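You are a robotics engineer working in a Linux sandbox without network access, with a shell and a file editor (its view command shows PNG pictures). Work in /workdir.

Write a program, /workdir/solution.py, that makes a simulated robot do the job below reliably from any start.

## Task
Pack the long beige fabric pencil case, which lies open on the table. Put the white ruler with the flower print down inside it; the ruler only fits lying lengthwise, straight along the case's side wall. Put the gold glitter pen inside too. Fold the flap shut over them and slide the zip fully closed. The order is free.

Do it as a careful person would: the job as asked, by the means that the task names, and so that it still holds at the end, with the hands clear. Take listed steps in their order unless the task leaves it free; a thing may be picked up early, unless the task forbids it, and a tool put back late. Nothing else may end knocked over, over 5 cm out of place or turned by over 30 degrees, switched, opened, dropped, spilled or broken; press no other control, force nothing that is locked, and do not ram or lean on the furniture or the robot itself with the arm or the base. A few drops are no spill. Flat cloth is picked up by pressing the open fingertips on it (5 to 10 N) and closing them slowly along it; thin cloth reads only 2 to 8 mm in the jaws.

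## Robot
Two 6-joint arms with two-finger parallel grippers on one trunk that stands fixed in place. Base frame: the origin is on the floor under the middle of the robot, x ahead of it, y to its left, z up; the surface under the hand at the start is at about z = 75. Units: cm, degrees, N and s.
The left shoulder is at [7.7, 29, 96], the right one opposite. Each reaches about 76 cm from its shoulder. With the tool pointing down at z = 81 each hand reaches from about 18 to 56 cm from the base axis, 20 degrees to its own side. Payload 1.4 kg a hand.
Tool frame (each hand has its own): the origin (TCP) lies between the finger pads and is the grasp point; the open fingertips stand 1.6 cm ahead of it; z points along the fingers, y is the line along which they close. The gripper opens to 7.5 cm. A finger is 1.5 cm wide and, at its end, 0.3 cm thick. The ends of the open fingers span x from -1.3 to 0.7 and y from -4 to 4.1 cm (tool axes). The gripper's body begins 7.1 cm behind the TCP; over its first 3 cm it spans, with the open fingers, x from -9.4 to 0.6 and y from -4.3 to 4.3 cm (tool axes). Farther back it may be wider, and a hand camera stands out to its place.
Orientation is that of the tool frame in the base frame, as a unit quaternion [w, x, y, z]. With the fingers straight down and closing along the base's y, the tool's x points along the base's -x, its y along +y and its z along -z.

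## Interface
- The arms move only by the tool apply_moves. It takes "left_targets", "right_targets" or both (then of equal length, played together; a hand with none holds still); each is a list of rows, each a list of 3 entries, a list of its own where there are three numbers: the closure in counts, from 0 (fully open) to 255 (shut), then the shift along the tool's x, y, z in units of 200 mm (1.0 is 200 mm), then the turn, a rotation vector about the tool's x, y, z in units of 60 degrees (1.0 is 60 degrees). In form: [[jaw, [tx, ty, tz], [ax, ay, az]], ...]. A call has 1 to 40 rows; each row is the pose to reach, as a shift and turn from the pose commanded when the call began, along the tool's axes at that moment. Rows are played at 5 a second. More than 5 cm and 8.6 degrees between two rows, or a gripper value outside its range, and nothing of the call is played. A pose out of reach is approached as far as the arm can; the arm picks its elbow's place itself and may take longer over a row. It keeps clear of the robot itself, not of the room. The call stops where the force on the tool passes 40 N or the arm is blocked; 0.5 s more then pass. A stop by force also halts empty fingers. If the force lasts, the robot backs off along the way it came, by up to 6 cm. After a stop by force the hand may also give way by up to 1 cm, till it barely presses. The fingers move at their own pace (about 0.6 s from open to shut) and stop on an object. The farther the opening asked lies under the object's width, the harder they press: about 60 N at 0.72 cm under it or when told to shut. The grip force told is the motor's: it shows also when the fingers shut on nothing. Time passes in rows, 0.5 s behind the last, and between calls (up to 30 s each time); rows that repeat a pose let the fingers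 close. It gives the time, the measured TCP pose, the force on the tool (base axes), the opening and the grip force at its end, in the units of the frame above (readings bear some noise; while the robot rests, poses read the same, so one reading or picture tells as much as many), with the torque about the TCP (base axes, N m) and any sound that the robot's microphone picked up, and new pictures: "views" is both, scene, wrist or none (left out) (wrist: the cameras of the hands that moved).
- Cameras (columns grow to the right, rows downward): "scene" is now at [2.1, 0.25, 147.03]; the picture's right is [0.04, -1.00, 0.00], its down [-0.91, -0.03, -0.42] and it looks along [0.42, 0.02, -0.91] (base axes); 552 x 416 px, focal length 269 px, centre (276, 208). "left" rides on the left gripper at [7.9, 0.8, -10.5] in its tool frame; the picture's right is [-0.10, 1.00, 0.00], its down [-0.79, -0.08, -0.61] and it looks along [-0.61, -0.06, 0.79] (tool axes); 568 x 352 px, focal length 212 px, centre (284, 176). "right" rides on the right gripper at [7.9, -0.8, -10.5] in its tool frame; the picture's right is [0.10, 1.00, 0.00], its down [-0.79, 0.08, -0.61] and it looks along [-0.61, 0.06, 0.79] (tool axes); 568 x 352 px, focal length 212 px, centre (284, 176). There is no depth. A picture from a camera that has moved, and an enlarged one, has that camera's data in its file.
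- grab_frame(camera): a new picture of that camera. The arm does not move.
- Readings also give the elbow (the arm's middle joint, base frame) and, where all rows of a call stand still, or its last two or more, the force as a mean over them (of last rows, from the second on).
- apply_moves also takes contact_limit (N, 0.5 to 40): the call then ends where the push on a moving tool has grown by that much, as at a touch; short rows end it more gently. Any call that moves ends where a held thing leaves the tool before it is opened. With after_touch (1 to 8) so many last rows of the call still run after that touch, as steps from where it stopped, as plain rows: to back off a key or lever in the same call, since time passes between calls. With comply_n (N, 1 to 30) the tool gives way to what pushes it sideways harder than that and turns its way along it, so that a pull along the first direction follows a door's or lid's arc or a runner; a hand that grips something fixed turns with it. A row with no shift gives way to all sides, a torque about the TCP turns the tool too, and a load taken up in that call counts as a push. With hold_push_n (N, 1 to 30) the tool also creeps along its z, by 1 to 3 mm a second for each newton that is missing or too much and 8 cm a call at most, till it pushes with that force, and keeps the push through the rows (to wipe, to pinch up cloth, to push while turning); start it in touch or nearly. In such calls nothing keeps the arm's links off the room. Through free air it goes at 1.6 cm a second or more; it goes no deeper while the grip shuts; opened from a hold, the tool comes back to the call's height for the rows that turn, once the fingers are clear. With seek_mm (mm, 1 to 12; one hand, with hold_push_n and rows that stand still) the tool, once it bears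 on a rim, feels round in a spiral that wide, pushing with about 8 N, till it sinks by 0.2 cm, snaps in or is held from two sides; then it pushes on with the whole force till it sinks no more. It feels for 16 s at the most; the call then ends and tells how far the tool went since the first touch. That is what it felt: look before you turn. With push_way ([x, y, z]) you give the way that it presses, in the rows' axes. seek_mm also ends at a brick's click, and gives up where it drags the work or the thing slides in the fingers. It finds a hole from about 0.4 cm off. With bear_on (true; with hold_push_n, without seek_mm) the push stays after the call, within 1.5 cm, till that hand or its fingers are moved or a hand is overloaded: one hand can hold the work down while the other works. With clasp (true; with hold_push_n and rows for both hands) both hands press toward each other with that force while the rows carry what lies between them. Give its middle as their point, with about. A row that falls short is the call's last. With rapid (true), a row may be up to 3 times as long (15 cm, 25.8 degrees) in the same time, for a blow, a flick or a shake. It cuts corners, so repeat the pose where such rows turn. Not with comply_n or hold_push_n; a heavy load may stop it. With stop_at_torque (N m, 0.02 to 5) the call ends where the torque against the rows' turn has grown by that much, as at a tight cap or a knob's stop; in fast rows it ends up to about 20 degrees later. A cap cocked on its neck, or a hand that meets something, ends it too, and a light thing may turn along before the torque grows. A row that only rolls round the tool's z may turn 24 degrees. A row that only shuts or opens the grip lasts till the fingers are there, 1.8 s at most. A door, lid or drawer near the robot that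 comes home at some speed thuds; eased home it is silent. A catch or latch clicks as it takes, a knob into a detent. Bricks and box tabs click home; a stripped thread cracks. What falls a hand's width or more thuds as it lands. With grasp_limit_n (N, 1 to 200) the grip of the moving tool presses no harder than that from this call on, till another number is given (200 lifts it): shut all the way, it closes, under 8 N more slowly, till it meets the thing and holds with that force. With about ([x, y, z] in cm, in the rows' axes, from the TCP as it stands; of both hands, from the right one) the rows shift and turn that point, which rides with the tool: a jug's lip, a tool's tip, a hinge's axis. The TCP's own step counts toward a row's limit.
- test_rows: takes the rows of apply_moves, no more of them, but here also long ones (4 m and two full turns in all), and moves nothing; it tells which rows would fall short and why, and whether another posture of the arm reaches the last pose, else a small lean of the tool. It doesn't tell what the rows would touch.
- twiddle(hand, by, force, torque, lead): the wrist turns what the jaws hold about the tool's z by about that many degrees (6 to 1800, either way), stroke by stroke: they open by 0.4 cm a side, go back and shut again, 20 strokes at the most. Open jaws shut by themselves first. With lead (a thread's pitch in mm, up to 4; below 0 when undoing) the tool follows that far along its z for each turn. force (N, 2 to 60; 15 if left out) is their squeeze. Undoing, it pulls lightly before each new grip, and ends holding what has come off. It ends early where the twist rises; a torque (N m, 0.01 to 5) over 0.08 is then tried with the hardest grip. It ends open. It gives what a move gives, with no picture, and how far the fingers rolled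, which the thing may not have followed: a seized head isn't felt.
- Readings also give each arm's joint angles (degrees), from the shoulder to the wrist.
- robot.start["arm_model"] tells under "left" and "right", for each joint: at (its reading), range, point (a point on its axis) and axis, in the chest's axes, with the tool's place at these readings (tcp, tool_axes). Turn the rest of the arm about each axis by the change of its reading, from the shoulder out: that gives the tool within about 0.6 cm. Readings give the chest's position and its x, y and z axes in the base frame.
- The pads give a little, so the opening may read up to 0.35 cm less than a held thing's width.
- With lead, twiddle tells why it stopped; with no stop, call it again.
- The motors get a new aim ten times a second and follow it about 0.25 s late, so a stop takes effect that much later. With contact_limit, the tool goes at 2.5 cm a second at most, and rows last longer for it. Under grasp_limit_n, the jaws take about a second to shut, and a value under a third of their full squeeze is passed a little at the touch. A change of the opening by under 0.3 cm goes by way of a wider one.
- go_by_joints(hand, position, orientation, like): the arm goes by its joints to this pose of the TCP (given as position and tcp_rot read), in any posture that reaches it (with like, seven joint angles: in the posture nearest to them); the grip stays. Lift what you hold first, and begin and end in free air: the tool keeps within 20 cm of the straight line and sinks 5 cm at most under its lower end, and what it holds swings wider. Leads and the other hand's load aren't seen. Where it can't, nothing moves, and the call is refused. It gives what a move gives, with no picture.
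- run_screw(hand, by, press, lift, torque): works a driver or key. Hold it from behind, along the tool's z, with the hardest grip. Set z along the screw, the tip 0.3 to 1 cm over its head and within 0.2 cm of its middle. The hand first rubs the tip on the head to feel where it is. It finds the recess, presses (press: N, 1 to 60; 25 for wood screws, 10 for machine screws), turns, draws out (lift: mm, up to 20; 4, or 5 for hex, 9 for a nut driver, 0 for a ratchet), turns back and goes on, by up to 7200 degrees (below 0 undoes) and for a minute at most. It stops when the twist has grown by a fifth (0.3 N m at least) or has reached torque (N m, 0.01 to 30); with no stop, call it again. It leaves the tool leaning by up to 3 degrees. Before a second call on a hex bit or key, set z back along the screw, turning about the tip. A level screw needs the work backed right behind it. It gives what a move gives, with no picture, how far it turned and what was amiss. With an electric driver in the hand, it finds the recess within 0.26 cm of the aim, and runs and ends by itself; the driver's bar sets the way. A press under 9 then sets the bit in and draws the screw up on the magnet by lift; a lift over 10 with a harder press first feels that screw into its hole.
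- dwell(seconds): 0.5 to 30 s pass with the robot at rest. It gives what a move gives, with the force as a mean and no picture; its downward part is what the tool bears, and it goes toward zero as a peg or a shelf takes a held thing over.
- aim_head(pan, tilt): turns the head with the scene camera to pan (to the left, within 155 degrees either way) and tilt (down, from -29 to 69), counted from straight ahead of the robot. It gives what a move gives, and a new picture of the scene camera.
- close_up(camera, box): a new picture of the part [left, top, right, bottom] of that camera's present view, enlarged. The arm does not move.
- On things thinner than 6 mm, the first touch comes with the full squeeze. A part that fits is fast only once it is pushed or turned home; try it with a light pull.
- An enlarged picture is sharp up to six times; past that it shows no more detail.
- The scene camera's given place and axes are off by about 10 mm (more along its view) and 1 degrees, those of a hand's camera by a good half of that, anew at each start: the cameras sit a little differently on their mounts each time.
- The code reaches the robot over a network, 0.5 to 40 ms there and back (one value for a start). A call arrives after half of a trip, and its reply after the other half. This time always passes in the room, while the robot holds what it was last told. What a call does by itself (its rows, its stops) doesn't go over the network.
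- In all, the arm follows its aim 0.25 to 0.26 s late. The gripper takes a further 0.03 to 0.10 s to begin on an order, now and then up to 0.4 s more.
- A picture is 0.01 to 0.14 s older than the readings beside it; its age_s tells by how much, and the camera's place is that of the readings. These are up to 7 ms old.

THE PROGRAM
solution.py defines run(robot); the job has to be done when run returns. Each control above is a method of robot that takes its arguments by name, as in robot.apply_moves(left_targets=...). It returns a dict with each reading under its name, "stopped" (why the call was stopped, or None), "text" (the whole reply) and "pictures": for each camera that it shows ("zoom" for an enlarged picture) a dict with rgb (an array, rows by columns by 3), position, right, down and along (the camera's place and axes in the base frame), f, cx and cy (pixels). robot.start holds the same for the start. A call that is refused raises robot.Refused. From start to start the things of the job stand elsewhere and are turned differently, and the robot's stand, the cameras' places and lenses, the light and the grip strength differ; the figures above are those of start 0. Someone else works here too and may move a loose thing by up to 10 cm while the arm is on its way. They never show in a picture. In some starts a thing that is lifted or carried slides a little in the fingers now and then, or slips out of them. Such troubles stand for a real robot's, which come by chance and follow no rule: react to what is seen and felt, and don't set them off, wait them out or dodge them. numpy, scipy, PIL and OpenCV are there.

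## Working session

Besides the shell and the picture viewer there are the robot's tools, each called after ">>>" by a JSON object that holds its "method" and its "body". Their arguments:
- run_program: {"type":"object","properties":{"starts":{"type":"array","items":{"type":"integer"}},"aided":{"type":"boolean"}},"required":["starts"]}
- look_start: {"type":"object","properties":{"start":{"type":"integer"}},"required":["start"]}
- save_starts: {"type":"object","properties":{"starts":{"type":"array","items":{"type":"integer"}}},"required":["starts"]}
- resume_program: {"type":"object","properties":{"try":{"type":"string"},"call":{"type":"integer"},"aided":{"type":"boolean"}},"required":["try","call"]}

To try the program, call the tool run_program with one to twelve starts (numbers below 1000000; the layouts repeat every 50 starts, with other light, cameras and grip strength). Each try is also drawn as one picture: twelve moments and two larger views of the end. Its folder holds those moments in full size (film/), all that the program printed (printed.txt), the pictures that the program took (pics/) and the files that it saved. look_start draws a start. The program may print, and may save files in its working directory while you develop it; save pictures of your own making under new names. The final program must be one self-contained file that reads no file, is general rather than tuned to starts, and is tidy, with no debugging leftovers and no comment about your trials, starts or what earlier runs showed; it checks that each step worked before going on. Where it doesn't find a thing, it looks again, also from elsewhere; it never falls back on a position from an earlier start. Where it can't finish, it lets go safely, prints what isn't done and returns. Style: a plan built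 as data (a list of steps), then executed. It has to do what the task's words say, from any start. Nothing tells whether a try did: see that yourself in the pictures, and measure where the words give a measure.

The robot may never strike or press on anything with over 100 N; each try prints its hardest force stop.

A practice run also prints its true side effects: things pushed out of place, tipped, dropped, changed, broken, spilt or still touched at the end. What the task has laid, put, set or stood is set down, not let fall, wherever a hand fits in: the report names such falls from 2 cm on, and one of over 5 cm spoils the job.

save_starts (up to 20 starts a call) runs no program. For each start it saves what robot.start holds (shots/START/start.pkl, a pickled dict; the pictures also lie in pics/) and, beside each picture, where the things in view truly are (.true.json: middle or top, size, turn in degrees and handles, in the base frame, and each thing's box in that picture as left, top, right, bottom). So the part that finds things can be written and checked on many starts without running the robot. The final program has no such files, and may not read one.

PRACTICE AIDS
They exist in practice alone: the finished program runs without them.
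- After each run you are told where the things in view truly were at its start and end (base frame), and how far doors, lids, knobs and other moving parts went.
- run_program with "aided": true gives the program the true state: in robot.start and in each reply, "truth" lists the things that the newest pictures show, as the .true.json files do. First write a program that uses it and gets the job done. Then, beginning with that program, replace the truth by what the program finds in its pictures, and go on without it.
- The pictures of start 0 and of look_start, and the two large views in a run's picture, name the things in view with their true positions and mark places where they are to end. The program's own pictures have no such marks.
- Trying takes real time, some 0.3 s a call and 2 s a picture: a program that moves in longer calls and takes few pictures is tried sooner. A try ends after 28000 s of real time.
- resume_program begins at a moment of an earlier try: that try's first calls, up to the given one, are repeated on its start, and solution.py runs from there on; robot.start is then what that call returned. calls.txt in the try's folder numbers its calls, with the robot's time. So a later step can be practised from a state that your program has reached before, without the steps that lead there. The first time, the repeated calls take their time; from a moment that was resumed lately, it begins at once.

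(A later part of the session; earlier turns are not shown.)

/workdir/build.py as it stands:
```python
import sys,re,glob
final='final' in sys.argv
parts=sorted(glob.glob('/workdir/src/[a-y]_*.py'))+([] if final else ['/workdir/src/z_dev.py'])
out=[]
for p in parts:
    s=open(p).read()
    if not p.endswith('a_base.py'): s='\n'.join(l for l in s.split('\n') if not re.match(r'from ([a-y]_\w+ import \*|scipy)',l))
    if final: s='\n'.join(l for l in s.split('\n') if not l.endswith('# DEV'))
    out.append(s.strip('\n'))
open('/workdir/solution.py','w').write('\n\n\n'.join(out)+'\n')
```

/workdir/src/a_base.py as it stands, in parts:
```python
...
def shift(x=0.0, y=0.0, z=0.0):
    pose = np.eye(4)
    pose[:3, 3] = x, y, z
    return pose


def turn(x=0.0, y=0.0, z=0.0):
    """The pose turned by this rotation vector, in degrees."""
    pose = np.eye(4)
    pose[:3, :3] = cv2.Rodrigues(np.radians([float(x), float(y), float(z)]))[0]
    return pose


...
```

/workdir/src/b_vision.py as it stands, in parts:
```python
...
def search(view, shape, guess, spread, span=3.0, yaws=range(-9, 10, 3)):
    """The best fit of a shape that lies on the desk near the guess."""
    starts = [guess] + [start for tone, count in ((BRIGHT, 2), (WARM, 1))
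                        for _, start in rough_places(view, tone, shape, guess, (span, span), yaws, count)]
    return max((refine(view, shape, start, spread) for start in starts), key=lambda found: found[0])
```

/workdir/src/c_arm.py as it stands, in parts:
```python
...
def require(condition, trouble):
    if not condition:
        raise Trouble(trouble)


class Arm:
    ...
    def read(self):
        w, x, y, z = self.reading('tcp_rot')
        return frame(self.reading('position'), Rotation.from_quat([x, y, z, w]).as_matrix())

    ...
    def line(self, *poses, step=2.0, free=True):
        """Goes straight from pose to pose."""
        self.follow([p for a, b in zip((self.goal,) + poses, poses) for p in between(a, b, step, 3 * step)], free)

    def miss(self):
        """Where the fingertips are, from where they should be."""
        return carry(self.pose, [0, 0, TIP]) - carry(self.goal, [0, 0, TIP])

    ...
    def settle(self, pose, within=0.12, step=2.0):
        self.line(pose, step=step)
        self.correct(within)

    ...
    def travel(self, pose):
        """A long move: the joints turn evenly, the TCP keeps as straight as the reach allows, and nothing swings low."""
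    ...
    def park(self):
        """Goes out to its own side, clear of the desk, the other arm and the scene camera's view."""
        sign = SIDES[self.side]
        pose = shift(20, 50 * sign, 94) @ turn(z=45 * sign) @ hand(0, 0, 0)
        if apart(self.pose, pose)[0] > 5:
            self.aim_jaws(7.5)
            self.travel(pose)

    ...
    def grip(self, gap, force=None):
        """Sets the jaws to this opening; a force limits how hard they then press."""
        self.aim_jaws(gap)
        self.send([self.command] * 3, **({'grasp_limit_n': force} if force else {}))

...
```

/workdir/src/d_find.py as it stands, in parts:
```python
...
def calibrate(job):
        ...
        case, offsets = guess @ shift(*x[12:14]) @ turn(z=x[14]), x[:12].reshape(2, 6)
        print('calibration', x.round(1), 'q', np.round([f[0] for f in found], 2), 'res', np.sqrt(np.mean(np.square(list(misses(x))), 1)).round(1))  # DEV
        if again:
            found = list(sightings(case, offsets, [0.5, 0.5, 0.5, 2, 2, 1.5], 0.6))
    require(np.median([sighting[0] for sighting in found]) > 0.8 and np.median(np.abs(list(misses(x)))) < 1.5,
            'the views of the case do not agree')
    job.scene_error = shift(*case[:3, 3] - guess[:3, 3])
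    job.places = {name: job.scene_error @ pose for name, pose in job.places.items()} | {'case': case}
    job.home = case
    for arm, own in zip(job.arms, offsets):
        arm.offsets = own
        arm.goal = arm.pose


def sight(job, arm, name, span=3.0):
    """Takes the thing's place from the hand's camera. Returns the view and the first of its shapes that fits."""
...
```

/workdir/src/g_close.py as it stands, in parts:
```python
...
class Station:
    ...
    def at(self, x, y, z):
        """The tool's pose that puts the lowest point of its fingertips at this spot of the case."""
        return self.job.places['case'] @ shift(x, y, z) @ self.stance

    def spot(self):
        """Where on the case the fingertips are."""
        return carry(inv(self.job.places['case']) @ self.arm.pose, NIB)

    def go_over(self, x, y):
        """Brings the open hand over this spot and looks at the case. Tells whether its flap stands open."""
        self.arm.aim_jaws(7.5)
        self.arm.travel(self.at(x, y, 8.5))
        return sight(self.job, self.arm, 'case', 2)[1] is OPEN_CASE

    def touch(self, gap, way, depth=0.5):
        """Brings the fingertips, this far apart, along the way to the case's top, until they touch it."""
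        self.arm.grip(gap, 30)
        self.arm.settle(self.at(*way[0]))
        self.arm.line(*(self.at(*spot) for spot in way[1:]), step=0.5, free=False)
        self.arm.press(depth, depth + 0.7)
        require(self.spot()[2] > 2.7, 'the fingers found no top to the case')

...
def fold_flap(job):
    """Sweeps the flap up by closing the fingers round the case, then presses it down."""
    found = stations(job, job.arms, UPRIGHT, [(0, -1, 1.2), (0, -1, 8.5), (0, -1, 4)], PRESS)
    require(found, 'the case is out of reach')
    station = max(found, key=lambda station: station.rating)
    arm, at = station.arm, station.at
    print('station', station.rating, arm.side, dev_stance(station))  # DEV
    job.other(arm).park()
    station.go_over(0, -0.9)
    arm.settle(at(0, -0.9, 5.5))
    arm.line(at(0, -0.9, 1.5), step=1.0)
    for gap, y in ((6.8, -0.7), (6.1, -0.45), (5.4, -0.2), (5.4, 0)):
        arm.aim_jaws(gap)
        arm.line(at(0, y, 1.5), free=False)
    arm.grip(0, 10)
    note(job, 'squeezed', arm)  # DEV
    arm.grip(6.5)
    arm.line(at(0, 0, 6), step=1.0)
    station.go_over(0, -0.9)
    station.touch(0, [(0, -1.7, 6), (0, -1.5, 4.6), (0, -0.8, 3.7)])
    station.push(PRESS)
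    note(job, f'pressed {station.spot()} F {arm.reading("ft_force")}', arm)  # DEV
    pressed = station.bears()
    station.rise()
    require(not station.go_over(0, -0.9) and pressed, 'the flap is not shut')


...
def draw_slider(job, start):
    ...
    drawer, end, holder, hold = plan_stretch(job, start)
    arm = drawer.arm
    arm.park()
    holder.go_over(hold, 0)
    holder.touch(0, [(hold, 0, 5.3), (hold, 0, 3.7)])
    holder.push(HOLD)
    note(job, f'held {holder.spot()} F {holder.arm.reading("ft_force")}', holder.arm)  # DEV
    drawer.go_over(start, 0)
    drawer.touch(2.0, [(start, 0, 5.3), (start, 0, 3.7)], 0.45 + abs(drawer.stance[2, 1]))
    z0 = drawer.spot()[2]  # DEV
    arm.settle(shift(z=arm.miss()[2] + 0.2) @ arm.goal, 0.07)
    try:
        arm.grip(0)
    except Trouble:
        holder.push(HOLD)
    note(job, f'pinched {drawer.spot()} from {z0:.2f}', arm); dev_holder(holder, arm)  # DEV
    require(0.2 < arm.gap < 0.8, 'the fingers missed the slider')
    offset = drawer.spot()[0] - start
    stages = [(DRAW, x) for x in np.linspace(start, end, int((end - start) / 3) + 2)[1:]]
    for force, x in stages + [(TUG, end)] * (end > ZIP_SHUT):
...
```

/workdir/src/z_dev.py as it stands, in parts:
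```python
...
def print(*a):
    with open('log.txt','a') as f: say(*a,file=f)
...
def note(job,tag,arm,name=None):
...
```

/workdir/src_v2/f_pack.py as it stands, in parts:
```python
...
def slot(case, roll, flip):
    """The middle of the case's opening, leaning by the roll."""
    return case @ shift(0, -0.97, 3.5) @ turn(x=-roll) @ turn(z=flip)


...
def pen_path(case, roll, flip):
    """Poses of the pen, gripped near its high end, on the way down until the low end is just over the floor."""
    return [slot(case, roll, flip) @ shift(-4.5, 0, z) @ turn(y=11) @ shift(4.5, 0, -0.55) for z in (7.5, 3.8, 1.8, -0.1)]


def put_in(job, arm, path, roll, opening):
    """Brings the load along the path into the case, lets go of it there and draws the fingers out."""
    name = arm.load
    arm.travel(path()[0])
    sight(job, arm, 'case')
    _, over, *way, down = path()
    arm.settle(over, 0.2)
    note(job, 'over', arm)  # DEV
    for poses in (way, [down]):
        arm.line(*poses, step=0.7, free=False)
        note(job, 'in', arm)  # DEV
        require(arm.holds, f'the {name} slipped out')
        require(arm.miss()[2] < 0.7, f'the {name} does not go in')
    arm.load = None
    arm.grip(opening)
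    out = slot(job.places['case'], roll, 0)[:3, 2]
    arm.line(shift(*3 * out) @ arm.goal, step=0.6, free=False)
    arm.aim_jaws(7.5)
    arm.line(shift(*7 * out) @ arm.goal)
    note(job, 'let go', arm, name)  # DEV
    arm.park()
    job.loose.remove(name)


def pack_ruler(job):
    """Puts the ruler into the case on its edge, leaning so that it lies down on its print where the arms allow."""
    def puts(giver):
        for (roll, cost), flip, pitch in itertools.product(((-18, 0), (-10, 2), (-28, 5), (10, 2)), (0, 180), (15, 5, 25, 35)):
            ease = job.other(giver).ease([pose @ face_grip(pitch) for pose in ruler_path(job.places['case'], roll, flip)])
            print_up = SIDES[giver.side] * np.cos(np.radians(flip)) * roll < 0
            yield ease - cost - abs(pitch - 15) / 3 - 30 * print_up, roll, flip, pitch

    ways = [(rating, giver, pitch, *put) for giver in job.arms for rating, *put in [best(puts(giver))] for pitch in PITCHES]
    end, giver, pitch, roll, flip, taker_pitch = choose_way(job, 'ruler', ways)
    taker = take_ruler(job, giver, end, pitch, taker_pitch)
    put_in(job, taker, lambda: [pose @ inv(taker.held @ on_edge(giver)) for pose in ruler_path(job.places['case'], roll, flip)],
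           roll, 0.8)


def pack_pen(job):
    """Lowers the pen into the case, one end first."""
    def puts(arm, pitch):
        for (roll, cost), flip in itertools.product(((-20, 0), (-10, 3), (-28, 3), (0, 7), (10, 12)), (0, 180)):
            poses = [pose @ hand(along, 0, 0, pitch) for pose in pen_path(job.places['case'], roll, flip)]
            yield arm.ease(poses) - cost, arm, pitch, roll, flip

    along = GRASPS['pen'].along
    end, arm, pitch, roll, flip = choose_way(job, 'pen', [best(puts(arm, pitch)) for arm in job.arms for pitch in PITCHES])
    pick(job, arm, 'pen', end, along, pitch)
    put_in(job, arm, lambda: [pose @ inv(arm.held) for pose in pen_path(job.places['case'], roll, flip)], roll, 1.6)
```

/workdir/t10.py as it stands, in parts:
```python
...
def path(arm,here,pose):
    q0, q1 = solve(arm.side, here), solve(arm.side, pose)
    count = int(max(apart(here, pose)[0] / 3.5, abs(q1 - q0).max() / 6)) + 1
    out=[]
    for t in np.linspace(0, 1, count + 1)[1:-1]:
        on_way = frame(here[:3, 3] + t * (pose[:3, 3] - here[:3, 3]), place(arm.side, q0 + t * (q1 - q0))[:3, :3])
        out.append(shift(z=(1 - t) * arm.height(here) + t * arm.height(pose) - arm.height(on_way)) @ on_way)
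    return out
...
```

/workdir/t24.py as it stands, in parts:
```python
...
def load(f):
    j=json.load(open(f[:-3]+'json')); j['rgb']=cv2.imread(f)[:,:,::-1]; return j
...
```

```bash
cd /workdir && python - <<'E'
import glob,re
for d in sorted(glob.glob('runs/0[23]*_start*')):
    try: L=open(d+'/log.txt').read().split('\n')
    except: continue
    plan=None; last=None
    for l in L:
        if l.startswith('pen plan'): plan=l
        if ' in ' in l and 'pen in case' in l and re.search(r's\] in',l): last=l
        if 'let go' in l and 'pen in case' in l and last:
            f=lambda s: re.sub(r'\s+',' ',s)
            a=re.search(r'miss (\[.*?\]).*pen in case (\[.*?\]) z(\[.*?\]).*err\(tool\) (\[.*?\]).*case (\[.*?\]) (\S+) (t\d+)',last)
            b=re.search(r'gap (\S+).*pen in case (\[.*?\]).*case (\[.*?\]) (\S+) (t\d+)',l)
            if a and b: print(d[5:],plan[9:],'|',f(' '.join(a.groups())),'|',f(' '.join(b.groups())))
E
```

```text
020_start101 40 right (180, 0) -20 0 | [ 0.26 -0.01 0.12] [-0.85 -0.96 3.2 ] [1.3 5.1] [ 1.19 -0.29 -0.72] [-0.03 -0.2 0.31] 1 t0 | 7.52 [-0.97 1.45 0.8 ] [-0.38 -0.48 0.31] 1 t0
020_start102 28 left (180, 10) 0 0 | [-0.1 -0.11 0.18] [-1.27 -1.2 2.9 ] [0.6 5.2] [ 0.85 -0.69 -0.23] [ 0.18 -0.42 0.06] 1 t0 | 7.49 [-1.55 -1.12 1.1 ] [ 0.18 -0.42 0.06] 1 t0
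020_start104 27 right (180, 10) 0 0 | [0.22 0.12 0.23] [-0.69 -0.59 3.1 ] [1.2 5.1] [ 2.3 0.89 -0.18] [-1.42 0.39 -0.09] -3 t0 | 7.44 [-0.78 1.38 0.8 ] [-1.49 0.61 -0.09] -4 t0
020_start108 40 right (0, 0) -20 180 | [ 0.04 -0.13 -0.13] [ 0.85 -0.99 3.2 ] [1.3 5.1] [ 0.89 -0.07 -0.38] [ 0.17 0.3 -0.2 ] -1 t0 | 7.48 [1.01 1.45 0.9 ] [ 0.38 0.22 -0.2 ] -1 t0
020_start109 6 right (180, 30) 10 0 | [0.12 0.04 0.17] [-0.91 -0.9 2.9 ] [0.9 4.9] [ 1.02 1.52 -0.92] [-0.37 1.22 0.09] -0 t0 | 7.51 [-1.02 -1.54 1. ] [-0.5 1.51 0.09] -1 t0
020_start112 40 left (180, 0) -20 0 | [-0.14 0.26 -0.05] [-1.2 -1.1 3. ] [1. 4.9] [ 0.91 0.63 -0.09] [ 0.08 0.71 -0.01] 1 t0 | 7.52 [-1.35 -1.47 1.1 ] [-0.4 0.16 -0.01] 3 t0
024_start102 27 180 left (0, 0, 0) | [ 0.17 -0.1 0.32] [-1. -1.27 3.2 ] [1.2 5.1] [ 0.83 -0.59 -0.36] [ 0.16 -0.48 0.18] 1 t0 | 7.50 [-1.05 -1.56 0.9 ] [ 0.1 -0.39 0.18] -0 t0
024_start103 38 0 right (0, -20, 180) | [-0.03 -0.03 0.42] [-0.17 -0.91 3.4 ] [1.3 5.5] [-0.14 -0.47 -0.05] [ 0.14 0.69 -0.19] 0 t0 | 7.50 [0.27 1.51 0.9 ] [ 0.13 0.79 -0.19] 1 t0
024_start104 27 180 right (20, -20, 0) | [0.08 0.04 0.1 ] [-0.78 -0.64 2.8 ] [0.8 4.7] [ 2.12 0.36 -0.24] [-1.35 0.33 -0.05] -0 t0 | 7.51 [-0.85 0.99 1. ] [-1.42 0.4 -0.05] -0 t0
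024_start106 39 0 right (0, -20, 180) | [-0.08 -0.05 0.05] [ 0.87 -0.94 3.3 ] [1.2 5.5] [ 0.61 0.04 -0.51] [-0.25 -0.04 -0.11] 1 t0 | 7.44 [1.01 1.37 0.8 ] [-0.25 -0.04 -0.11] 1 t0
024_start109 3 180 right (20, 10, 0) | [0.04 0.12 0.29] [-0.45 -0.98 3. ] [1.1 5. ] [ 1.31 1.34 -0.77] [-0.93 1.23 0.18] 1 t0 | 7.49 [-0.64 -1.54 1.1 ] [-0.95 1.33 0.18] -0 t0
024_start111 22 0 right (10, 10, 180) | [ 0.07 -0.05 0.29] [ 0.97 -0.72 3.2 ] [1.3 5.1] [ 0.66 -0.66 -0.45] [-0.33 0.35 -0.01] 2 t0 | 7.51 [1.12 1.18 0.8 ] [-0.24 0.46 -0.01] 3 t0
029_start103 38 0 right (0, -20, 180) | [-0.09 0.09 0.24] [-0.97 -0.93 3.1 ] [1.1 5.2] [-0.59 -0.54 0.07] [ 0.39 0.8 -0.23] 1 t0 | 7.48 [-0.88 -0.35 1.1 ] [ 0.5 0.7 -0.23] -0 t0
029_start106 39 0 right (0, -20, 180) | [-0.06 -0.03 -0.1 ] [ 0.55 -0.87 3.1 ] [1. 5.2] [ 0.32 0.14 -0.58] [-0.26 -0.19 -0.05] 3 t0 | 7.51 [0.83 1.06 0.8 ] [-0.26 -0.19 -0.05] 2 t0
029_start111 17 0 right (10, 10, 180) | [0.27 0.09 0.52] [ 0.63 -0.57 3.1 ] [0.8 5.4] [ 0.49 -0.61 -0.13] [-0.36 -0.11 0.03] 5 t0 | 7.52 [0.85 1.05 0.8 ] [-0.19 0.12 0.03] 5 t0
029_start136 28 180 left (10, -20, 180) | [0.12 0.03 0.24] [ 0.74 -1.12 3.6 ] [1.7 5.5] [ 1.23 -1.37 0.04] [ 0.48 1.74 -0.3 ] -2 t0 | 7.50 [ 0.88 -0.6 1.1 ] [ 0.48 1.74 -0.3 ] -2 t0
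029_start142 32 180 right (0, 0, 180) | [-0.07 -0.07 0.04] [ 1.04 -0.92 3.4 ] [1.2 5.6] [ 1.45 -0.54 -0.17] [ 0.48 0.58 -0.37] 0 t0 | 7.50 [ 1.29 -1.05 1.1 ] [ 0.45 0.67 -0.37] 0 t0
029_start160 34 0 right (0, -20, 180) | [-0.1 0.06 0.35] [-0.36 -1.18 3.4 ] [1.4 5.3] [-2.28 0.27 -1.05] [-1.99 -0.05 -0.01] 3 t0 | 7.46 [-0.26 -0.43 0.9 ] [-1.99 -0.05 -0.01] 3 t0
029_start170 15 180 left (20, -10, 180) | [ 0.01 -0.18 0.07] [ 0.4 -0.9 2.6] [0.5 4.7] [-0.78 0.21 0.14] [-1.23 0.02 -0.06] -1 t0 | 7.51 [0.76 0.39 1. ] [-1.23 0.02 -0.06] -1 t0
031_start106 39 0 right (0, -20, 180) | [-0.1 -0.12 -0.04] [ 0.67 -0.96 3.2 ] [1.1 5.3] [ 0.31 0.08 -0.59] [-0.29 -0.08 -0.08] 2 t0 | 7.43 [0.8 1.46 0.8 ] [-0.28 -0.18 -0.08] 2 t0
031_start111 22 0 right (10, 10, 180) | [ 0.25 -0.1 0.33] [ 0.65 -0.76 3.3 ] [1.4 5.2] [ 0.97 -0.22 -0.37] [ 0.1 -0.04 -0.05] 3 t0 | 7.48 [0.95 1.05 0.8 ] [ 0.09 0.06 -0.05] 4 t0
031_start164 29 180 left (20, -20, 0) | [ 0.01 0.08 -0.03] [-1.13 -0.64 2.8 ] [0.7 4.9] [ 1.43 0.8 -0.1 ] [-0.46 0.78 -0.08] 0 t0 | 7.45 [-1.25 -0.48 2.4 ] [-0.46 0.78 -0.08] 0 t0
031_start165 22 0 right (10, 10, 0) | [ 0.14 -0.03 0.14] [-0.02 -1.2 2.9 ] [0.8 5. ] [ 0.21 -1. -0.02] [-0.3 -1.06 -0.01] -1 t0 | 7.45 [-0.13 -1.5 1. ] [-0.3 -1.06 -0.01] -1 t0
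031_start167 28 0 right (0, 0, 180) | [-0.07 0.02 0.18] [ 0.12 -0.98 3. ] [1.2 4.7] [-1.08 0.13 -0.61] [-1.16 -0.05 0.12] -1 t0 | 1.60 [ 0.22 -1.01 1.1 ] [-1.07 0.24 9.92] -1 t1
031_start168 37 0 right (0, -20, 180) | [0.15 0.04 0.04] [-0.2 -0.7 3.2] [1.2 5.2] [-0.97 -0.54 -0.48] [-0.82 0.64 -0.09] 1 t0 | 7.49 [ 0. -0.3 1.1] [-0.73 0.74 -0.09] 1 t0
031_start169 25 180 right (0, -20, 0) | [ 0.07 -0. 0.01] [ 0.16 -0.71 2.9 ] [0.9 4.9] [ 0.18 -1.03 -0.6 ] [-0.22 -1.11 -0.08] -1 t0 | 7.50 [-0.08 0.4 1. ] [-0.22 -1.11 -0.08] -1 t0
031_start182 20 180 left (10, 10, 180) | [0.04 0.05 0.08] [ 0.31 -1.16 2.9 ] [0.9 4.9] [ 0.07 0.49 -0.13] [-0.09 -0.45 -0.05] 0 t0 | 7.42 [ 0.57 -1.52 0.9 ] [-0.11 -0.35 -0.05] 0 t0
```

View /workdir/runs/031_start167/film/07_175s.png

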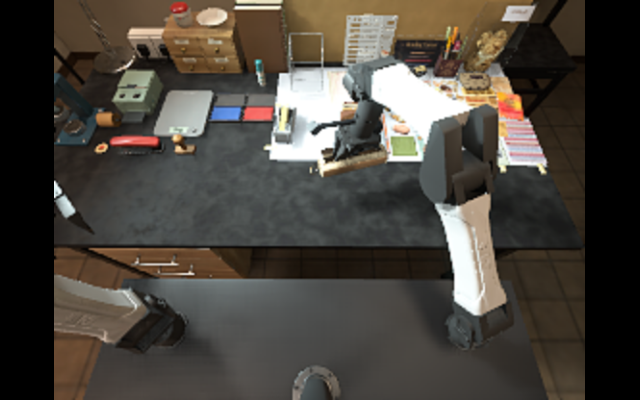

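```bash
cd /workdir && cat dat.py | head -30; python - <<'E'
import pickle,glob,cv2,numpy as np
ims=[]
for s in (106,111,164,165,168,169,182):
    L=pickle.load(open(f'runs/031_start{s}/log.pkl','rb'))
    cs=[e for e in L if e['kind']=='sight' and e['name']=='case']
    # the last with pen load, and the next
    k=max(i for i,e in enumerate(cs) if e['load']=='pen')
    for e in (cs[k+1],):
        ims.append(e['rgb'][:260,:,::-1])
ims.append(ims[0]*0)
cv2.imwrite('m.png',np.vstack([np.hstack(ims[i:i+2]) for i in range(0,8,2)]))
E
```

```text
import pickle,glob,sys,numpy as np,cv2
sys.path.insert(0,'/workdir/src')
def data(s): return pickle.load(open(sorted(glob.glob(f'/workdir/runs/0*_start{s}/data.pkl'))[-1],'rb'))
def sheet(ims,cols,out='/workdir/m.png',scale=1,names=None):
    ims=[cv2.resize(np.ascontiguousarray(i),None,fx=scale,fy=scale,interpolation=cv2.INTER_AREA) for i in ims]
    h=max(i.shape[0] for i in ims); w=max(i.shape[1] for i in ims); M=np.zeros(((len(ims)+cols-1)//cols*h,cols*w,3),np.uint8)
    for k,i in enumerate(ims):
        if i.ndim==2: i=np.dstack([i]*3)
        i=i[:,:,::-1].copy()
        if names: cv2.putText(i,str(names[k]),(3,12),0,.42,(0,255,0),1)
        M[k//cols*h:k//cols*h+i.shape[0],k%cols*w:k%cols*w+i.shape[1]]=i
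    cv2.imwrite(out,M)
```

View /workdir/m.png

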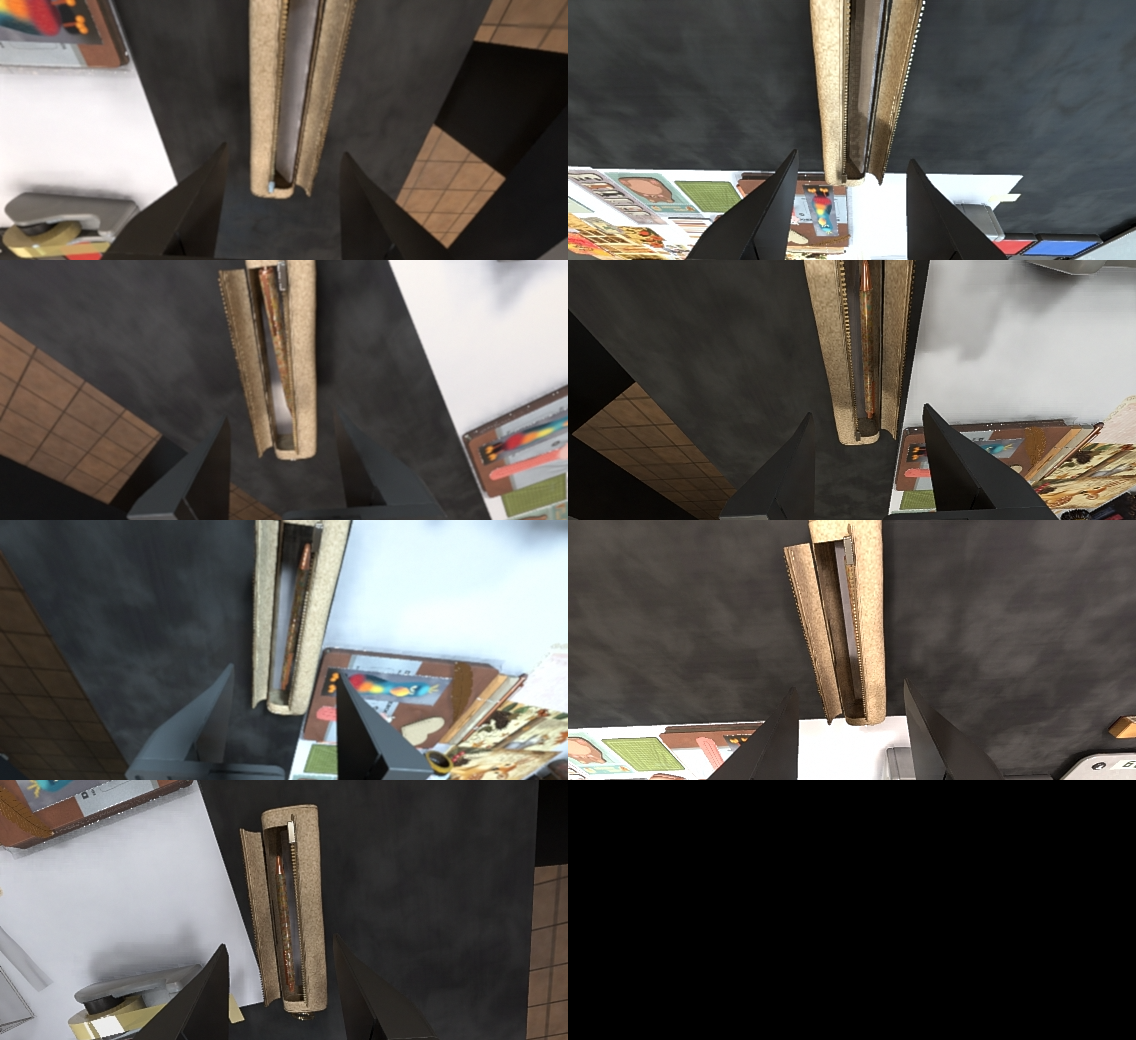

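```bash
cd /workdir && grep -h -A3 "left the tool\|slipped out\|has moved\|not where" runs/02[0-9]_*/log.txt runs/03*/log.txt | grep -v "^survey\|^--" | grep "Trying\|  pen at\|  ruler at" | sed 's/  */ /g' | cut -c1-170 | head -70
```

```text
Trying to close the zip: the right arm stopped short: stopped in row 1 (right hand): the held thing left the tool; the commanded pose is now the measured one
Trying to close the zip: the right arm stopped short: stopped in row 3 (right hand): the held thing left the tool; the commanded pose is now the measured one
Trying to close the zip: the right arm stopped short: stopped in row 2 (right hand): the held thing left the tool; the commanded pose is now the measured one
Trying to close the zip: the right arm stopped short: stopped in row 7 (right hand): the held thing left the tool; the commanded pose is now the measured one
Trying to close the zip: the right arm stopped short: stopped in row 2 (right hand): the held thing left the tool; the commanded pose is now the measured one
Trying to fold the flap shut: the case is not where it was
Trying to close the zip: the case is not where it was
 ruler at [43.5 9.4 75.1] in case [-23.4 -11.8 0.1] z[0. 0.2] yaw 80 tilt 0
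 pen at [47.1 -6.2 75.6] in case [-7.8 -8.2 0.6] z[0. 1.2] yaw -23 tilt 0
Trying to close the zip: the case is not where it was
 ruler at [43.5 9.4 75.1] in case [-32.1 -11.7 0.1] z[0. 0.2] yaw 80 tilt 0
 pen at [47.1 -6.2 75.6] in case [-16.5 -8.1 0.6] z[0. 1.2] yaw -23 tilt 0
Trying to close the zip: the case is not where it was
 ruler at [43.5 9.4 75.1] in case [-48.5 -11.6 0.1] z[0. 0.2] yaw 80 tilt 0
 pen at [47.1 -6.2 75.6] in case [-32.9 -8. 0.6] z[0. 1.2] yaw -23 tilt 0
Trying to put the ruler into the case: the left arm stopped short: stopped in row 6 (left hand): the held thing left the tool; the commanded pose is now the measured one
 ruler at [28.1 6.4 75.1] in case [-10.52 -11.56 0.1 ] z[0. 0.2] yaw 16 tilt 0
 pen at [ 46.1 -28.1 75.6] in case [22.64 8.8 0.6 ] z[0. 1.3] yaw -56 tilt 0
Trying to close the zip: the case is not where it was
Trying to put the pen into the case: the pen slipped out
 pen at [ 37.6 -28.2 75.6] in case [10.32 17.81 0.6 ] z[0. 1.2] yaw 37 tilt 0
Trying to put the pen into the case: the right arm stopped short: stopped in row 6 (right hand): the held thing left the tool; the commanded pose is now the measured one
 pen at [ 30. -26.1 75.6] in case [16.62 9.61 0.6 ] z[0. 1.2] yaw -59 tilt 0
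Trying to put the ruler into the case: the right arm stopped short: stopped in row 7 (right hand): the held thing left the tool; the commanded pose is now the measured on
 ruler at [38.4 -0.7 75.1] in case [-5.67 16.19 0.1 ] z[0. 0.2] yaw 48 tilt 0
 pen at [ 42.3 -17.8 75.6] in case [-21.13 24.47 0.6 ] z[0. 1.2] yaw 37 tilt 0
Trying to fold the flap shut: the case is not where it was
Trying to put the pen into the case: the pen is not where it was
 pen at [43.8 -2.9 75.6] in case [-8.04 -7.46 0.6 ] z[0. 1.2] yaw -2 tilt 0
Trying to close the zip: the fingers missed the slider
Trying to put the ruler into the case: the left arm stopped short: stopped in row 6 (left hand): the held thing left the tool; the commanded pose is now the measured one
 ruler at [35.8 26.7 75.1] in case [-3.16 21.8 0.1 ] z[0. 0.2] yaw -83 tilt 0
 pen at [ 36.1 -23. 75.6] in case [ -5.47 -27.85 0.6 ] z[0. 1.2] yaw -22 tilt 0
```

```bash
cd /workdir && python - <<'E'
import re
p='src/f_pack.py'; s=open(p).read()
s=s.replace('''    """Poses of the pen, gripped near its high end, on the way down until the low end is just over the floor."""
    return [slot(case, roll, flip) @ shift(-4.5, 0, z) @ turn(y=11) @ shift(4.5, 0, -0.55) for z in (7.5, 3.8, 1.8, -0.1)]
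''','''    """Poses of the pen, gripped near its high end: the low end dips in, slides home and goes down to the floor."""
    corners = ((-5.0, 7.5), (-5.0, 3.8), (-5.0, 1.3), (-3.4, 1.0), (-3.4, -0.1))
    return [slot(case, roll, flip) @ shift(x, 0, z) @ turn(y=11) @ shift(4.5, 0, -0.55) for x, z in corners]
''')
a=s.index('def put_in'); b=s.index('def pack_ruler')
s=s[:a]+'''def put_in(job, arm, path, roll, gaps):
    """Brings the load along the path into the case and lets go; the last of the gaps lets the fingers out of the slot."""
    name = arm.load
    arm.travel(path()[0])
    sight(job, arm, 'case')
    _, over, *way, down = path()
    arm.settle(over, 0.2)
    note(job, 'over', arm)  # DEV
    for poses in (way, [down]):
        require(arm.holds, f'the {name} slipped out')
        arm.line(*poses, step=0.7, free=False)
        note(job, 'in', arm)  # DEV
        require(arm.miss()[2] < 0.7, f'the {name} does not go in')
    for gap in gaps:
        arm.grip(gap)
    require(not arm.holds, f'the {name} stays between the fingers')
    arm.load = None
    job.loose.remove(name)
    out = slot(job.places['case'], roll, 0)[:3, 2]
    arm.line(shift(*3 * out) @ arm.goal, step=0.6, free=False)
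    arm.line(shift(*7 * out) @ arm.goal)
    note(job, 'let go', arm, name)  # DEV
    arm.park()


'''+s[b:]
s=s.replace("roll, 0.8)","roll, [0.6])").replace("roll, 1.6)","roll, [1.5, 0.4])")
open(p,'w').write(s)
p='src/g_close.py'; s=open(p).read()
s=s.replace('''    drawer.touch(2.0, [(start, 0, 5.3), (start, 0, 3.7)], 0.45 + abs(drawer.stance[2, 1]))
    z0 = drawer.spot()[2]  # DEV
    arm.settle(shift(z=arm.miss()[2] + 0.2) @ arm.goal, 0.07)
''','''    slant = abs(drawer.stance[2, 1])
    drawer.touch(2.0, [(start, 0, 5.3), (start, 0, 3.7)], 0.45 + slant)
    z0 = drawer.spot()[2]  # DEV
    arm.settle(shift(z=arm.miss()[2] + 0.2 - slant) @ arm.goal, 0.07)
''')
s=s.replace('''    station.go_over(0, -0.9)
    arm.settle(at(0, -0.9, 5.5))''','''    station.go_over(0, -0.9)
    job.home = job.places['case']
    arm.settle(at(0, -0.9, 5.5))''')
open(p,'w').write(s)
p='src/d_find.py'; s=open(p).read()
s=s.replace("    job.home = case\n","")
open(p,'w').write(s)
E
python build.py && python -c "
import laytab; L=laytab.LAY; print(type(L), list(L.items())[:2] if isinstance(L,dict) else L[:2])"
```

```text
<class 'list'> [[[36.7, 27.3, 76.0], [33.3, 1.5, -76.0], [46.1, -27.7, 6.0]], [[39.2, 15.5, -1.0], [43.9, -3.5, -10.0], [39.3, -12.3, 175.0]]]
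```

>>> {"method": "run_program", "body": {"starts": [217,200,201,202,204,205,207,208], "aided": true}}

```text
start 217: the program ran to its end; ended at 375 s after 249 calls; force stops 0; side effects: none; picture: runs/032_start217/film.png
truly, at the start (base frame, cm): floral ruler middle [32.8, 8.1, 75.1], turned 29.0 degrees; pencil case top [48.3, -9.2, 75.3], turned 109.0 degrees; glitter pen middle [40.6, -27.8, 75.6], turned 87.0 degrees; pencil case flap middle [51.3, -8.2, 78.9], turned to 110.0 degrees (shut 0.0, open 110.0); key ring middle [45.1, 1.4, 76.9], turned to -0.2 degrees (shut -5.0, open 110.0); pencil case middle [48.3, -9.2, 77.0], turned 109.0 degrees; wrapped craft mat middle [63.1, -28.9, 75.1], turned -91.0 degrees; zebra bookmark middle [63.3, -17.2, 76.5], turned -90.0 degrees; bear sticky note pack middle [62.6, -38.0, 75.2], turned -90.0 degrees; bird bookmark middle [65.2, -11.6, 76.5], turned -90.0 degrees
truly, at the end (base frame, cm): floral ruler middle [47.8, -9.7, 75.4], turned 18.0 degrees; pencil case top [48.1, -9.2, 75.3], turned 108.0 degrees; pencil case flap middle [49.3, -8.8, 78.7], turned to -0.0 degrees (shut 0.0, open 110.0); pencil case zip middle [45.5, -1.2, 79.5], slid to 0.0 (shut 0.0, open 16.0)
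truly, parts that move: pencil case flap turns from 0 (shut) to 110 (open) degrees: 110 at the start, -0 to 110 on the way, -0 at the end; key ring turns from -5 (shut) to 110 (open) degrees: -0.2 at the start, -3.9 to -0.2 on the way, -3.9 at the end; stapler arm turns from 0 (shut) to 9 (open) degrees: -0 at the start, -0 to -0 on the way, -0 at the end; pencil case zip slides from 0 (shut) to 160 (open) mm: 160 at the start, -0 to 160 on the way, 0 at the end; pen button slides from 0 (shut) to 4 (open) mm: -0 at the start, -0 to -0 on the way, -0 at the end

start 200: the program ran to its end; ended at 380 s after 254 calls; force stops 0; side effects: none; picture: runs/032_start200/film.png
truly, at the start (base frame, cm): floral ruler middle [36.7, 27.3, 75.1], turned -14.0 degrees; pencil case top [33.3, 1.5, 75.3], turned -76.0 degrees; glitter pen middle [46.1, -27.7, 75.6], turned 6.0 degrees; pencil case flap middle [30.2, 0.7, 78.9], turned to 110.0 degrees (shut 0.0, open 110.0); pencil case zip middle [31.5, 8.9, 79.5], slid to 16.0 (shut 0.0, open 16.0); key ring middle [35.6, -9.4, 76.9], turned to -0.2 degrees (shut -5.0, open 110.0); pencil case middle [33.3, 1.5, 77.0], turned -76.0 degrees; zebra bookmark middle [58.3, -17.1, 76.5], turned -90.0 degrees; bird bookmark middle [60.2, -11.5, 76.5], turned -90.0 degrees; wrapped notebook middle [62.4, -15.1, 75.8], turned -90.0 degrees; wrapped craft mat middle [58.1, -28.9, 75.1], turned -91.0 degrees; pencil middle [64.2, -23.4, 75.4], turned -180.0 degrees; tape dispenser middle [66.0, 11.5, 78.6], turned -4.0 degrees; heart corner bookmark middle [68.1, -18.5, 76.6], turned -90.0 degrees; rubber stamp middle [55.0, 44.0, 78.9], turned -90.0 degrees; glue tape roller middle [64.8, -28.2, 75.7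], turned -90.0 degrees
truly, at the end (base frame, cm): pencil case top [33.1, 1.2, 75.3], turned -75.0 degrees; pencil case flap middle [31.9, 0.9, 78.7], turned to 0.2 degrees (shut 0.0, open 110.0); pencil case zip middle [35.3, -6.9, 79.5], slid to 0.0 (shut 0.0, open 16.0); clear sticky note pack middle [56.7, -58.0, 75.2], turned -90.0 degrees; bear sticky note pack middle [57.6, -38.0, 75.2], turned -90.0 degrees; cat index tab pack middle [59.6, -45.7, 75.2], turned -89.0 degrees
truly, parts that move: pencil case flap turns from 0 (shut) to 110 (open) degrees: 110 at the start, -0 to 110 on the way, 0.2 at the end; pencil case zip slides from 0 (shut) to 160 (open) mm: 160 at the start, -0 to 160 on the way, 0 at the end; key ring turns from -5 (shut) to 110 (open) degrees: -0.2 at the start, -3.5 to -0.2 on the way, -3.5 at the end; stapler arm turns from 0 (shut) to 9 (open) degrees: -0 at the start, -0 to -0 on the way, -0 at the end; pen button slides from 0 (shut) to 4 (open) mm: -0 at the start, -0 to -0 on the way, -0 at the end; letter scale tare button slides from 0 (shut) to 2 (open) mm: -0 at the start, -0 to -0 on the way, -0 at the end

start 201: the program ran to its end; ended at 444 s after 425 calls; force stops 0; side effects: none; picture: runs/032_start201/film.png
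truly, at the start (base frame, cm): floral ruler middle [39.2, 15.5, 75.1], turned -91.0 degrees; pencil case top [43.9, -3.5, 75.3], turned -10.0 degrees; glitter pen middle [39.3, -12.3, 75.6], turned 175.0 degrees; pencil case flap middle [43.4, -6.6, 78.9], turned to 110.0 degrees (shut 0.0, open 110.0); pencil case zip middle [36.5, -2.2, 79.5], slid to 16.0 (shut 0.0, open 16.0); pencil case middle [43.9, -3.5, 77.0], turned -10.0 degrees; rubber stamp middle [60.0, 39.0, 78.9], turned -90.0 degrees; stapler arm middle [60.5, 53.8, 79.1], turned to -0.0 degrees (shut 0.0, open 9.0); zebra bookmark middle [63.3, -22.2, 76.5], turned -90.0 degrees; stapler middle [60.5, 54.0, 76.6], turned -84.0 degrees; bird bookmark middle [65.2, -16.6, 76.5], turned -90.0 degrees; wrapped notebook middle [67.4, -20.1, 75.8], turned -90.0 degrees; wrapped craft mat middle [63.1, -33.9, 75.1], turned -91.0 degrees
truly, at the end (base frame, cm): floral ruler middle [43.2, -2.9, 75.4], turned 80.0 degrees; glitter pen middle [43.6, -4.2, 76.1], turned 169.0 degrees; pencil case flap middle [43.0, -6.6, 78.9], turned to 110.0 degrees (shut 0.0, open 110.0); stapler arm middle [60.5, 53.8, 79.1], turned to -0.0 degrees (shut 0.0, open 9.0)
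truly, parts that move: pencil case flap turns from 0 (shut) to 110 (open) degrees: 110 at the start, 110 to 110 on the way, 110 at the end; pencil case zip slides from 0 (shut) to 160 (open) mm: 160 at the start, 160 to 160 on the way, 160 at the end; stapler arm turns from 0 (shut) to 9 (open) degrees: -0 at the start, -0 to -0 on the way, -0 at the end; pen button slides from 0 (shut) to 4 (open) mm: -0 at the start, -0 to -0 on the way, -0 at the end; key ring turns from -5 (shut) to 110 (open) degrees: -0.2 at the start, -0.9 to -0.2 on the way, -0.9 at the end; letter scale tare button slides from 0 (shut) to 2 (open) mm: -0 at the start, -0 to -0 on the way, -0 at the end
[160] pack_pen: the pen stays between the fingers
[173] pack_pen: the pen is not seen on the desk
[195] pack_pen: the pen is not seen on the desk
[224] pack_pen: the pen is not where it was
[234] pack_pen: the pen is not seen on the desk
[254] pack_pen: the pen is not seen on the desk
[276] pack_pen: the pen is not seen on the desk
[306] pack_pen: the pen is not where it was
[316] pack_pen: the pen is not seen on the desk
[337] pack_pen: the pen is not seen on the desk
[356] pack_pen: the pen is not seen on the desk
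[382] pack_pen: the pen is not where it was
[399] pack_pen: the pen is not where it was
[416] pack_pen: the pen is not where it was
[425] pack_pen: the pen is not seen on the desk

start 202: the program ran to its end; ended at 375 s after 245 calls; force stops 0; side effects: none; picture: runs/032_start202/film.png
truly, at the start (base frame, cm): floral ruler middle [38.1, 26.3, 75.1], turned -178.0 degrees; pencil case top [42.9, 8.8, 75.3], turned 60.0 degrees; glitter pen middle [32.8, -13.0, 75.6], turned 117.0 degrees; pencil case flap middle [45.7, 7.2, 78.9], turned to 110.0 degrees (shut 0.0, open 110.0); pencil case middle [42.9, 8.8, 77.0], turned 60.0 degrees; key ring middle [48.7, 18.2, 76.9], turned to -0.2 degrees (shut -5.0, open 110.0); zebra bookmark middle [63.3, -17.2, 76.5], turned -90.0 degrees; bird bookmark middle [65.2, -11.6, 76.5], turned -90.0 degrees
truly, at the end (base frame, cm): floral ruler middle [41.6, 8.9, 75.4], turned 148.0 degrees; pencil case top [42.0, 8.5, 75.3], turned 59.0 degrees; pencil case flap middle [43.0, 7.9, 78.7], turned to -0.0 degrees (shut 0.0, open 110.0); pencil case zip middle [46.3, 15.7, 79.5], slid to 0.0 (shut 0.0, open 16.0)
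truly, parts that move: pencil case flap turns from 0 (shut) to 110 (open) degrees: 110 at the start, -0 to 110 on the way, -0 at the end; key ring turns from -5 (shut) to 110 (open) degrees: -0.2 at the start, -4.3 to -0.2 on the way, -4.3 at the end; stapler arm turns from 0 (shut) to 9 (open) degrees: -0 at the start, -0 to -0 on the way, -0 at the end; pencil case zip slides from 0 (shut) to 160 (open) mm: 160 at the start, -0 to 160 on the way, 0 at the end; pen button slides from 0 (shut) to 4 (open) mm: -0 at the start, -0 to -0 on the way, -0 at the end; letter scale tare button slides from 0 (shut) to 2 (open) mm: -0 at the start, -0 to -0 on the way, -0 at the end

start 204: the program ran to its end; ended at 354 s after 251 calls; force stops 0; side effects: none; picture: runs/032_start204/film.png
truly, at the start (base frame, cm): floral ruler middle [29.7, 19.5, 75.1], turned 79.0 degrees; pencil case top [41.5, -11.4, 75.3], turned 45.0 degrees; glitter pen middle [35.9, -28.4, 75.6], turned 124.0 degrees; pencil case flap middle [43.8, -13.6, 78.9], turned to 110.0 degrees (shut 0.0, open 110.0); pencil case zip middle [36.2, -16.8, 79.5], slid to 16.0 (shut 0.0, open 16.0); pencil case middle [41.5, -11.4, 77.0], turned 45.0 degrees; key ring middle [49.5, -3.7, 76.9], turned to -0.2 degrees (shut -5.0, open 110.0); zebra bookmark middle [58.3, -22.2, 76.5], turned -90.0 degrees; bird bookmark middle [60.2, -16.6, 76.5], turned -90.0 degrees; wrapped craft mat middle [58.1, -33.9, 75.1], turned -91.0 degrees; wrapped notebook middle [62.4, -20.1, 75.8], turned -90.0 degrees; bear sticky note pack middle [57.6, -43.0, 75.2], turned -90.0 degrees; pencil middle [64.2, -28.4, 75.4], turned -180.0 degrees; glue tape roller middle [64.8, -33.3, 75.7],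 turned -90.0 degrees; heart corner bookmark middle [68.1, -23.6, 76.6], turned -90.0 degrees; tape dispenser middle [66.0, 6.5, 78.6], turned -4.0 degrees
truly, at the end (base frame, cm): pencil case top [41.3, -11.0, 75.3], turned 45.0 degrees; pencil case flap middle [42.2, -11.9, 78.7], turned to -0.0 degrees (shut 0.0, open 110.0); pencil case zip middle [47.2, -5.0, 79.5], slid to 0.0 (shut 0.0, open 16.0)
truly, parts that move: pencil case flap turns from 0 (shut) to 110 (open) degrees: 110 at the start, -0 to 110 on the way, -0 at the end; pencil case zip slides from 0 (shut) to 160 (open) mm: 160 at the start, -0 to 160 on the way, 0 at the end; key ring turns from -5 (shut) to 110 (open) degrees: -0.2 at the start, -3.8 to -0.2 on the way, -3.8 at the end; stapler arm turns from 0 (shut) to 9 (open) degrees: -0 at the start, -0 to -0 on the way, -0 at the end; pen button slides from 0 (shut) to 4 (open) mm: -0 at the start, -0 to -0 on the way, -0 at the end; letter scale tare button slides from 0 (shut) to 2 (open) mm: -0 at the start, -0 to -0 on the way, -0 at the end

start 205: the program ran to its end; ended at 393 s after 284 calls; force stops 0; side effects: none; picture: runs/032_start205/film.png
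truly, at the start (base frame, cm): floral ruler middle [32.7, 14.5, 75.1], turned 145.0 degrees; pencil case top [46.3, -1.4, 75.3], turned 157.0 degrees; glitter pen middle [31.0, -15.2, 75.6], turned 76.0 degrees; pencil case flap middle [47.5, 1.5, 78.9], turned to 110.0 degrees (shut 0.0, open 110.0); pen button middle [29.2, -22.3, 75.5], slid to -0.0 (shut 0.0, open 0.4); key ring middle [36.2, 3.2, 76.9], turned to -0.2 degrees (shut -5.0, open 110.0); pencil case middle [46.3, -1.4, 77.0], turned 157.0 degrees; zebra bookmark middle [63.3, -12.2, 76.5], turned -90.0 degrees; wrapped craft mat middle [63.1, -23.9, 75.1], turned -91.0 degrees; bird bookmark middle [65.2, -6.6, 76.5], turned -90.0 degrees; bear sticky note pack middle [62.6, -33.0, 75.2], turned -90.0 degrees; wrapped notebook middle [67.4, -10.1, 75.8], turned -90.0 degrees
truly, at the end (base frame, cm): pencil case top [45.9, -1.2, 75.3], turned 158.0 degrees; pencil case flap middle [46.3, -0.1, 78.7], turned to -0.0 degrees (shut 0.0, open 110.0); pencil case zip middle [38.0, 1.9, 79.5], slid to 0.0 (shut 0.0, open 16.0)
truly, parts that move: pencil case flap turns from 0 (shut) to 110 (open) degrees: 110 at the start, -0 to 110 on the way, -0 at the end; pen button slides from 0 (shut) to 4 (open) mm: -0 at the start, -0 to -0 on the way, -0 at the end; key ring turns from -5 (shut) to 110 (open) degrees: -0.2 at the start, -3.7 to -0.2 on the way, -3.7 at the end; pencil case zip slides from 0 (shut) to 160 (open) mm: 160 at the start, -0 to 160 on the way, 0 at the end; stapler arm turns from 0 (shut) to 9 (open) degrees: -0 at the start, -0 to -0 on the way, -0 at the end
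[100] pack_ruler: the left arm stopped short: stopped in row 8 (left hand): the held thing left the tool; the commande

start 207: the program ran to its end; ended at 416 s after 309 calls; force stops 0; side effects: none; picture: runs/032_start207/film.png
truly, at the start (base frame, cm): floral ruler middle [46.8, 15.3, 75.1], turned -62.0 degrees; pencil case top [38.5, -12.4, 75.3], turned -150.0 degrees; glitter pen middle [43.4, -26.0, 75.6], turned -173.0 degrees; pencil case flap middle [36.9, -9.6, 78.9], turned to 110.0 degrees (shut 0.0, open 110.0); pencil case zip middle [45.1, -8.7, 79.5], slid to 16.0 (shut 0.0, open 16.0); key ring middle [28.7, -17.6, 76.9], turned to -0.2 degrees (shut -5.0, open 110.0); pencil case middle [38.5, -12.4, 77.0], turned -150.0 degrees; rubber stamp middle [55.0, 39.0, 78.9], turned -90.0 degrees; zebra bookmark middle [58.3, -22.2, 76.5], turned -90.0 degrees; stapler arm middle [55.5, 53.8, 79.1], turned to -0.0 degrees (shut 0.0, open 9.0); wrapped craft mat middle [58.1, -33.9, 75.1], turned -91.0 degrees; bird bookmark middle [60.2, -16.6, 76.5], turned -90.0 degrees; stapler middle [55.5, 54.0, 76.6], turned -84.0 degrees; wrapped notebook middle [62.4, -20.1, 75.8], turned -90.0 degrees; bear sticky note pack middle [57.6, -43.0, 75.2], turned -90.0 degrees; pencil middle [64.2, -28.4, 75.4], turned -180.0 degrees
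truly, at the end (base frame, cm): pencil case top [37.9, -12.0, 75.3], turned -151.0 degrees; pencil case flap middle [37.3, -10.9, 78.7], turned to -0.0 degrees (shut 0.0, open 110.0); pencil case zip middle [30.5, -16.2, 79.5], slid to 0.0 (shut 0.0, open 16.0); key ring middle [28.1, -17.1, 76.8], turned to -3.4 degrees (shut -5.0, open 110.0); bear sticky note pack middle [57.6, -43.0, 75.2], turned -90.0 degrees
truly, parts that move: pencil case flap turns from 0 (shut) to 110 (open) degrees: 110 at the start, -0 to 110 on the way, -0 at the end; pencil case zip slides from 0 (shut) to 160 (open) mm: 160 at the start, -0 to 160 on the way, 0 at the end; key ring turns from -5 (shut) to 110 (open) degrees: -0.2 at the start, -3.4 to -0.2 on the way, -3.4 at the end; stapler arm turns from 0 (shut) to 9 (open) degrees: -0 at the start, -0 to -0 on the way, -0 at the end; pen button slides from 0 (shut) to 4 (open) mm: -0 at the start, -0 to -0 on the way, -0 at the end; letter scale tare button slides from 0 (shut) to 2 (open) mm: -0 at the start, -0 to -0 on the way, -0 at the end
[112] pack_ruler: the ruler is not seen in the hand

start 208: the program ran to its end; ended at 549 s after 377 calls; force stops 0; side effects: none; picture: runs/032_start208/film.png
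truly, at the start (base frame, cm): floral ruler middle [47.4, 17.9, 75.1], turned -98.0 degrees; pencil case top [33.4, -10.2, 75.3], turned -98.0 degrees; glitter pen middle [32.3, -27.9, 75.6], turned -99.0 degrees; pencil case flap middle [30.2, -9.8, 78.9], turned to 110.0 degrees (shut 0.0, open 110.0); pencil case zip middle [34.5, -2.7, 79.5], slid to 16.0 (shut 0.0, open 16.0); key ring middle [31.5, -21.1, 76.9], turned to -0.2 degrees (shut -5.0, open 110.0); pencil case middle [33.4, -10.2, 77.0], turned -98.0 degrees; zebra bookmark middle [58.3, -22.2, 76.5], turned -90.0 degrees; wrapped craft mat middle [58.1, -33.9, 75.1], turned -91.0 degrees; bird bookmark middle [60.2, -16.6, 76.5], turned -90.0 degrees; wrapped notebook middle [62.4, -20.1, 75.8], turned -90.0 degrees; bear sticky note pack middle [57.6, -43.0, 75.2], turned -90.0 degrees; pencil middle [64.2, -28.4, 75.4], turned -180.0 degrees; glue tape roller middle [64.8, -33.3, 75.7], turned -90.0 degrees; heart corner bookmark middle [68.1, -23.6, 76.6], turned -90.0 degrees
truly, at the end (base frame, cm): pencil case top [32.9, -10.6, 75.3], turned -96.0 degrees; pencil case flap middle [31.7, -10.4, 78.7], turned to -0.0 degrees (shut 0.0, open 110.0); pencil case zip middle [32.1, -19.0, 79.5], slid to 0.0 (shut 0.0, open 16.0); bear sticky note pack middle [57.6, -43.0, 75.2], turned -90.0 degrees; clear sticky note pack middle [56.7, -63.0, 75.2], turned -90.0 degrees; cat index tab pack middle [59.6, -50.7, 75.2], turned -89.0 degrees
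truly, parts that move: pencil case flap turns from 0 (shut) to 110 (open) degrees: 110 at the start, -0 to 110 on the way, -0 at the end; pencil case zip slides from 0 (shut) to 160 (open) mm: 160 at the start, -0 to 160 on the way, 0 at the end; key ring turns from -5 (shut) to 110 (open) degrees: -0.2 at the start, -2.7 to 1.8 on the way, -2.7 at the end; stapler arm turns from 0 (shut) to 9 (open) degrees: -0 at the start, -0 to -0 on the way, -0 at the end; pen button slides from 0 (shut) to 4 (open) mm: -0 at the start, -0 to -0 on the way, -0 at the end; letter scale tare button slides from 0 (shut) to 2 (open) mm: -0 at the start, -0 to -0 on the way, -0 at the end
[110] pack_ruler: the ruler is not seen in the hand
[363] close_zip: the slider is not seen
```

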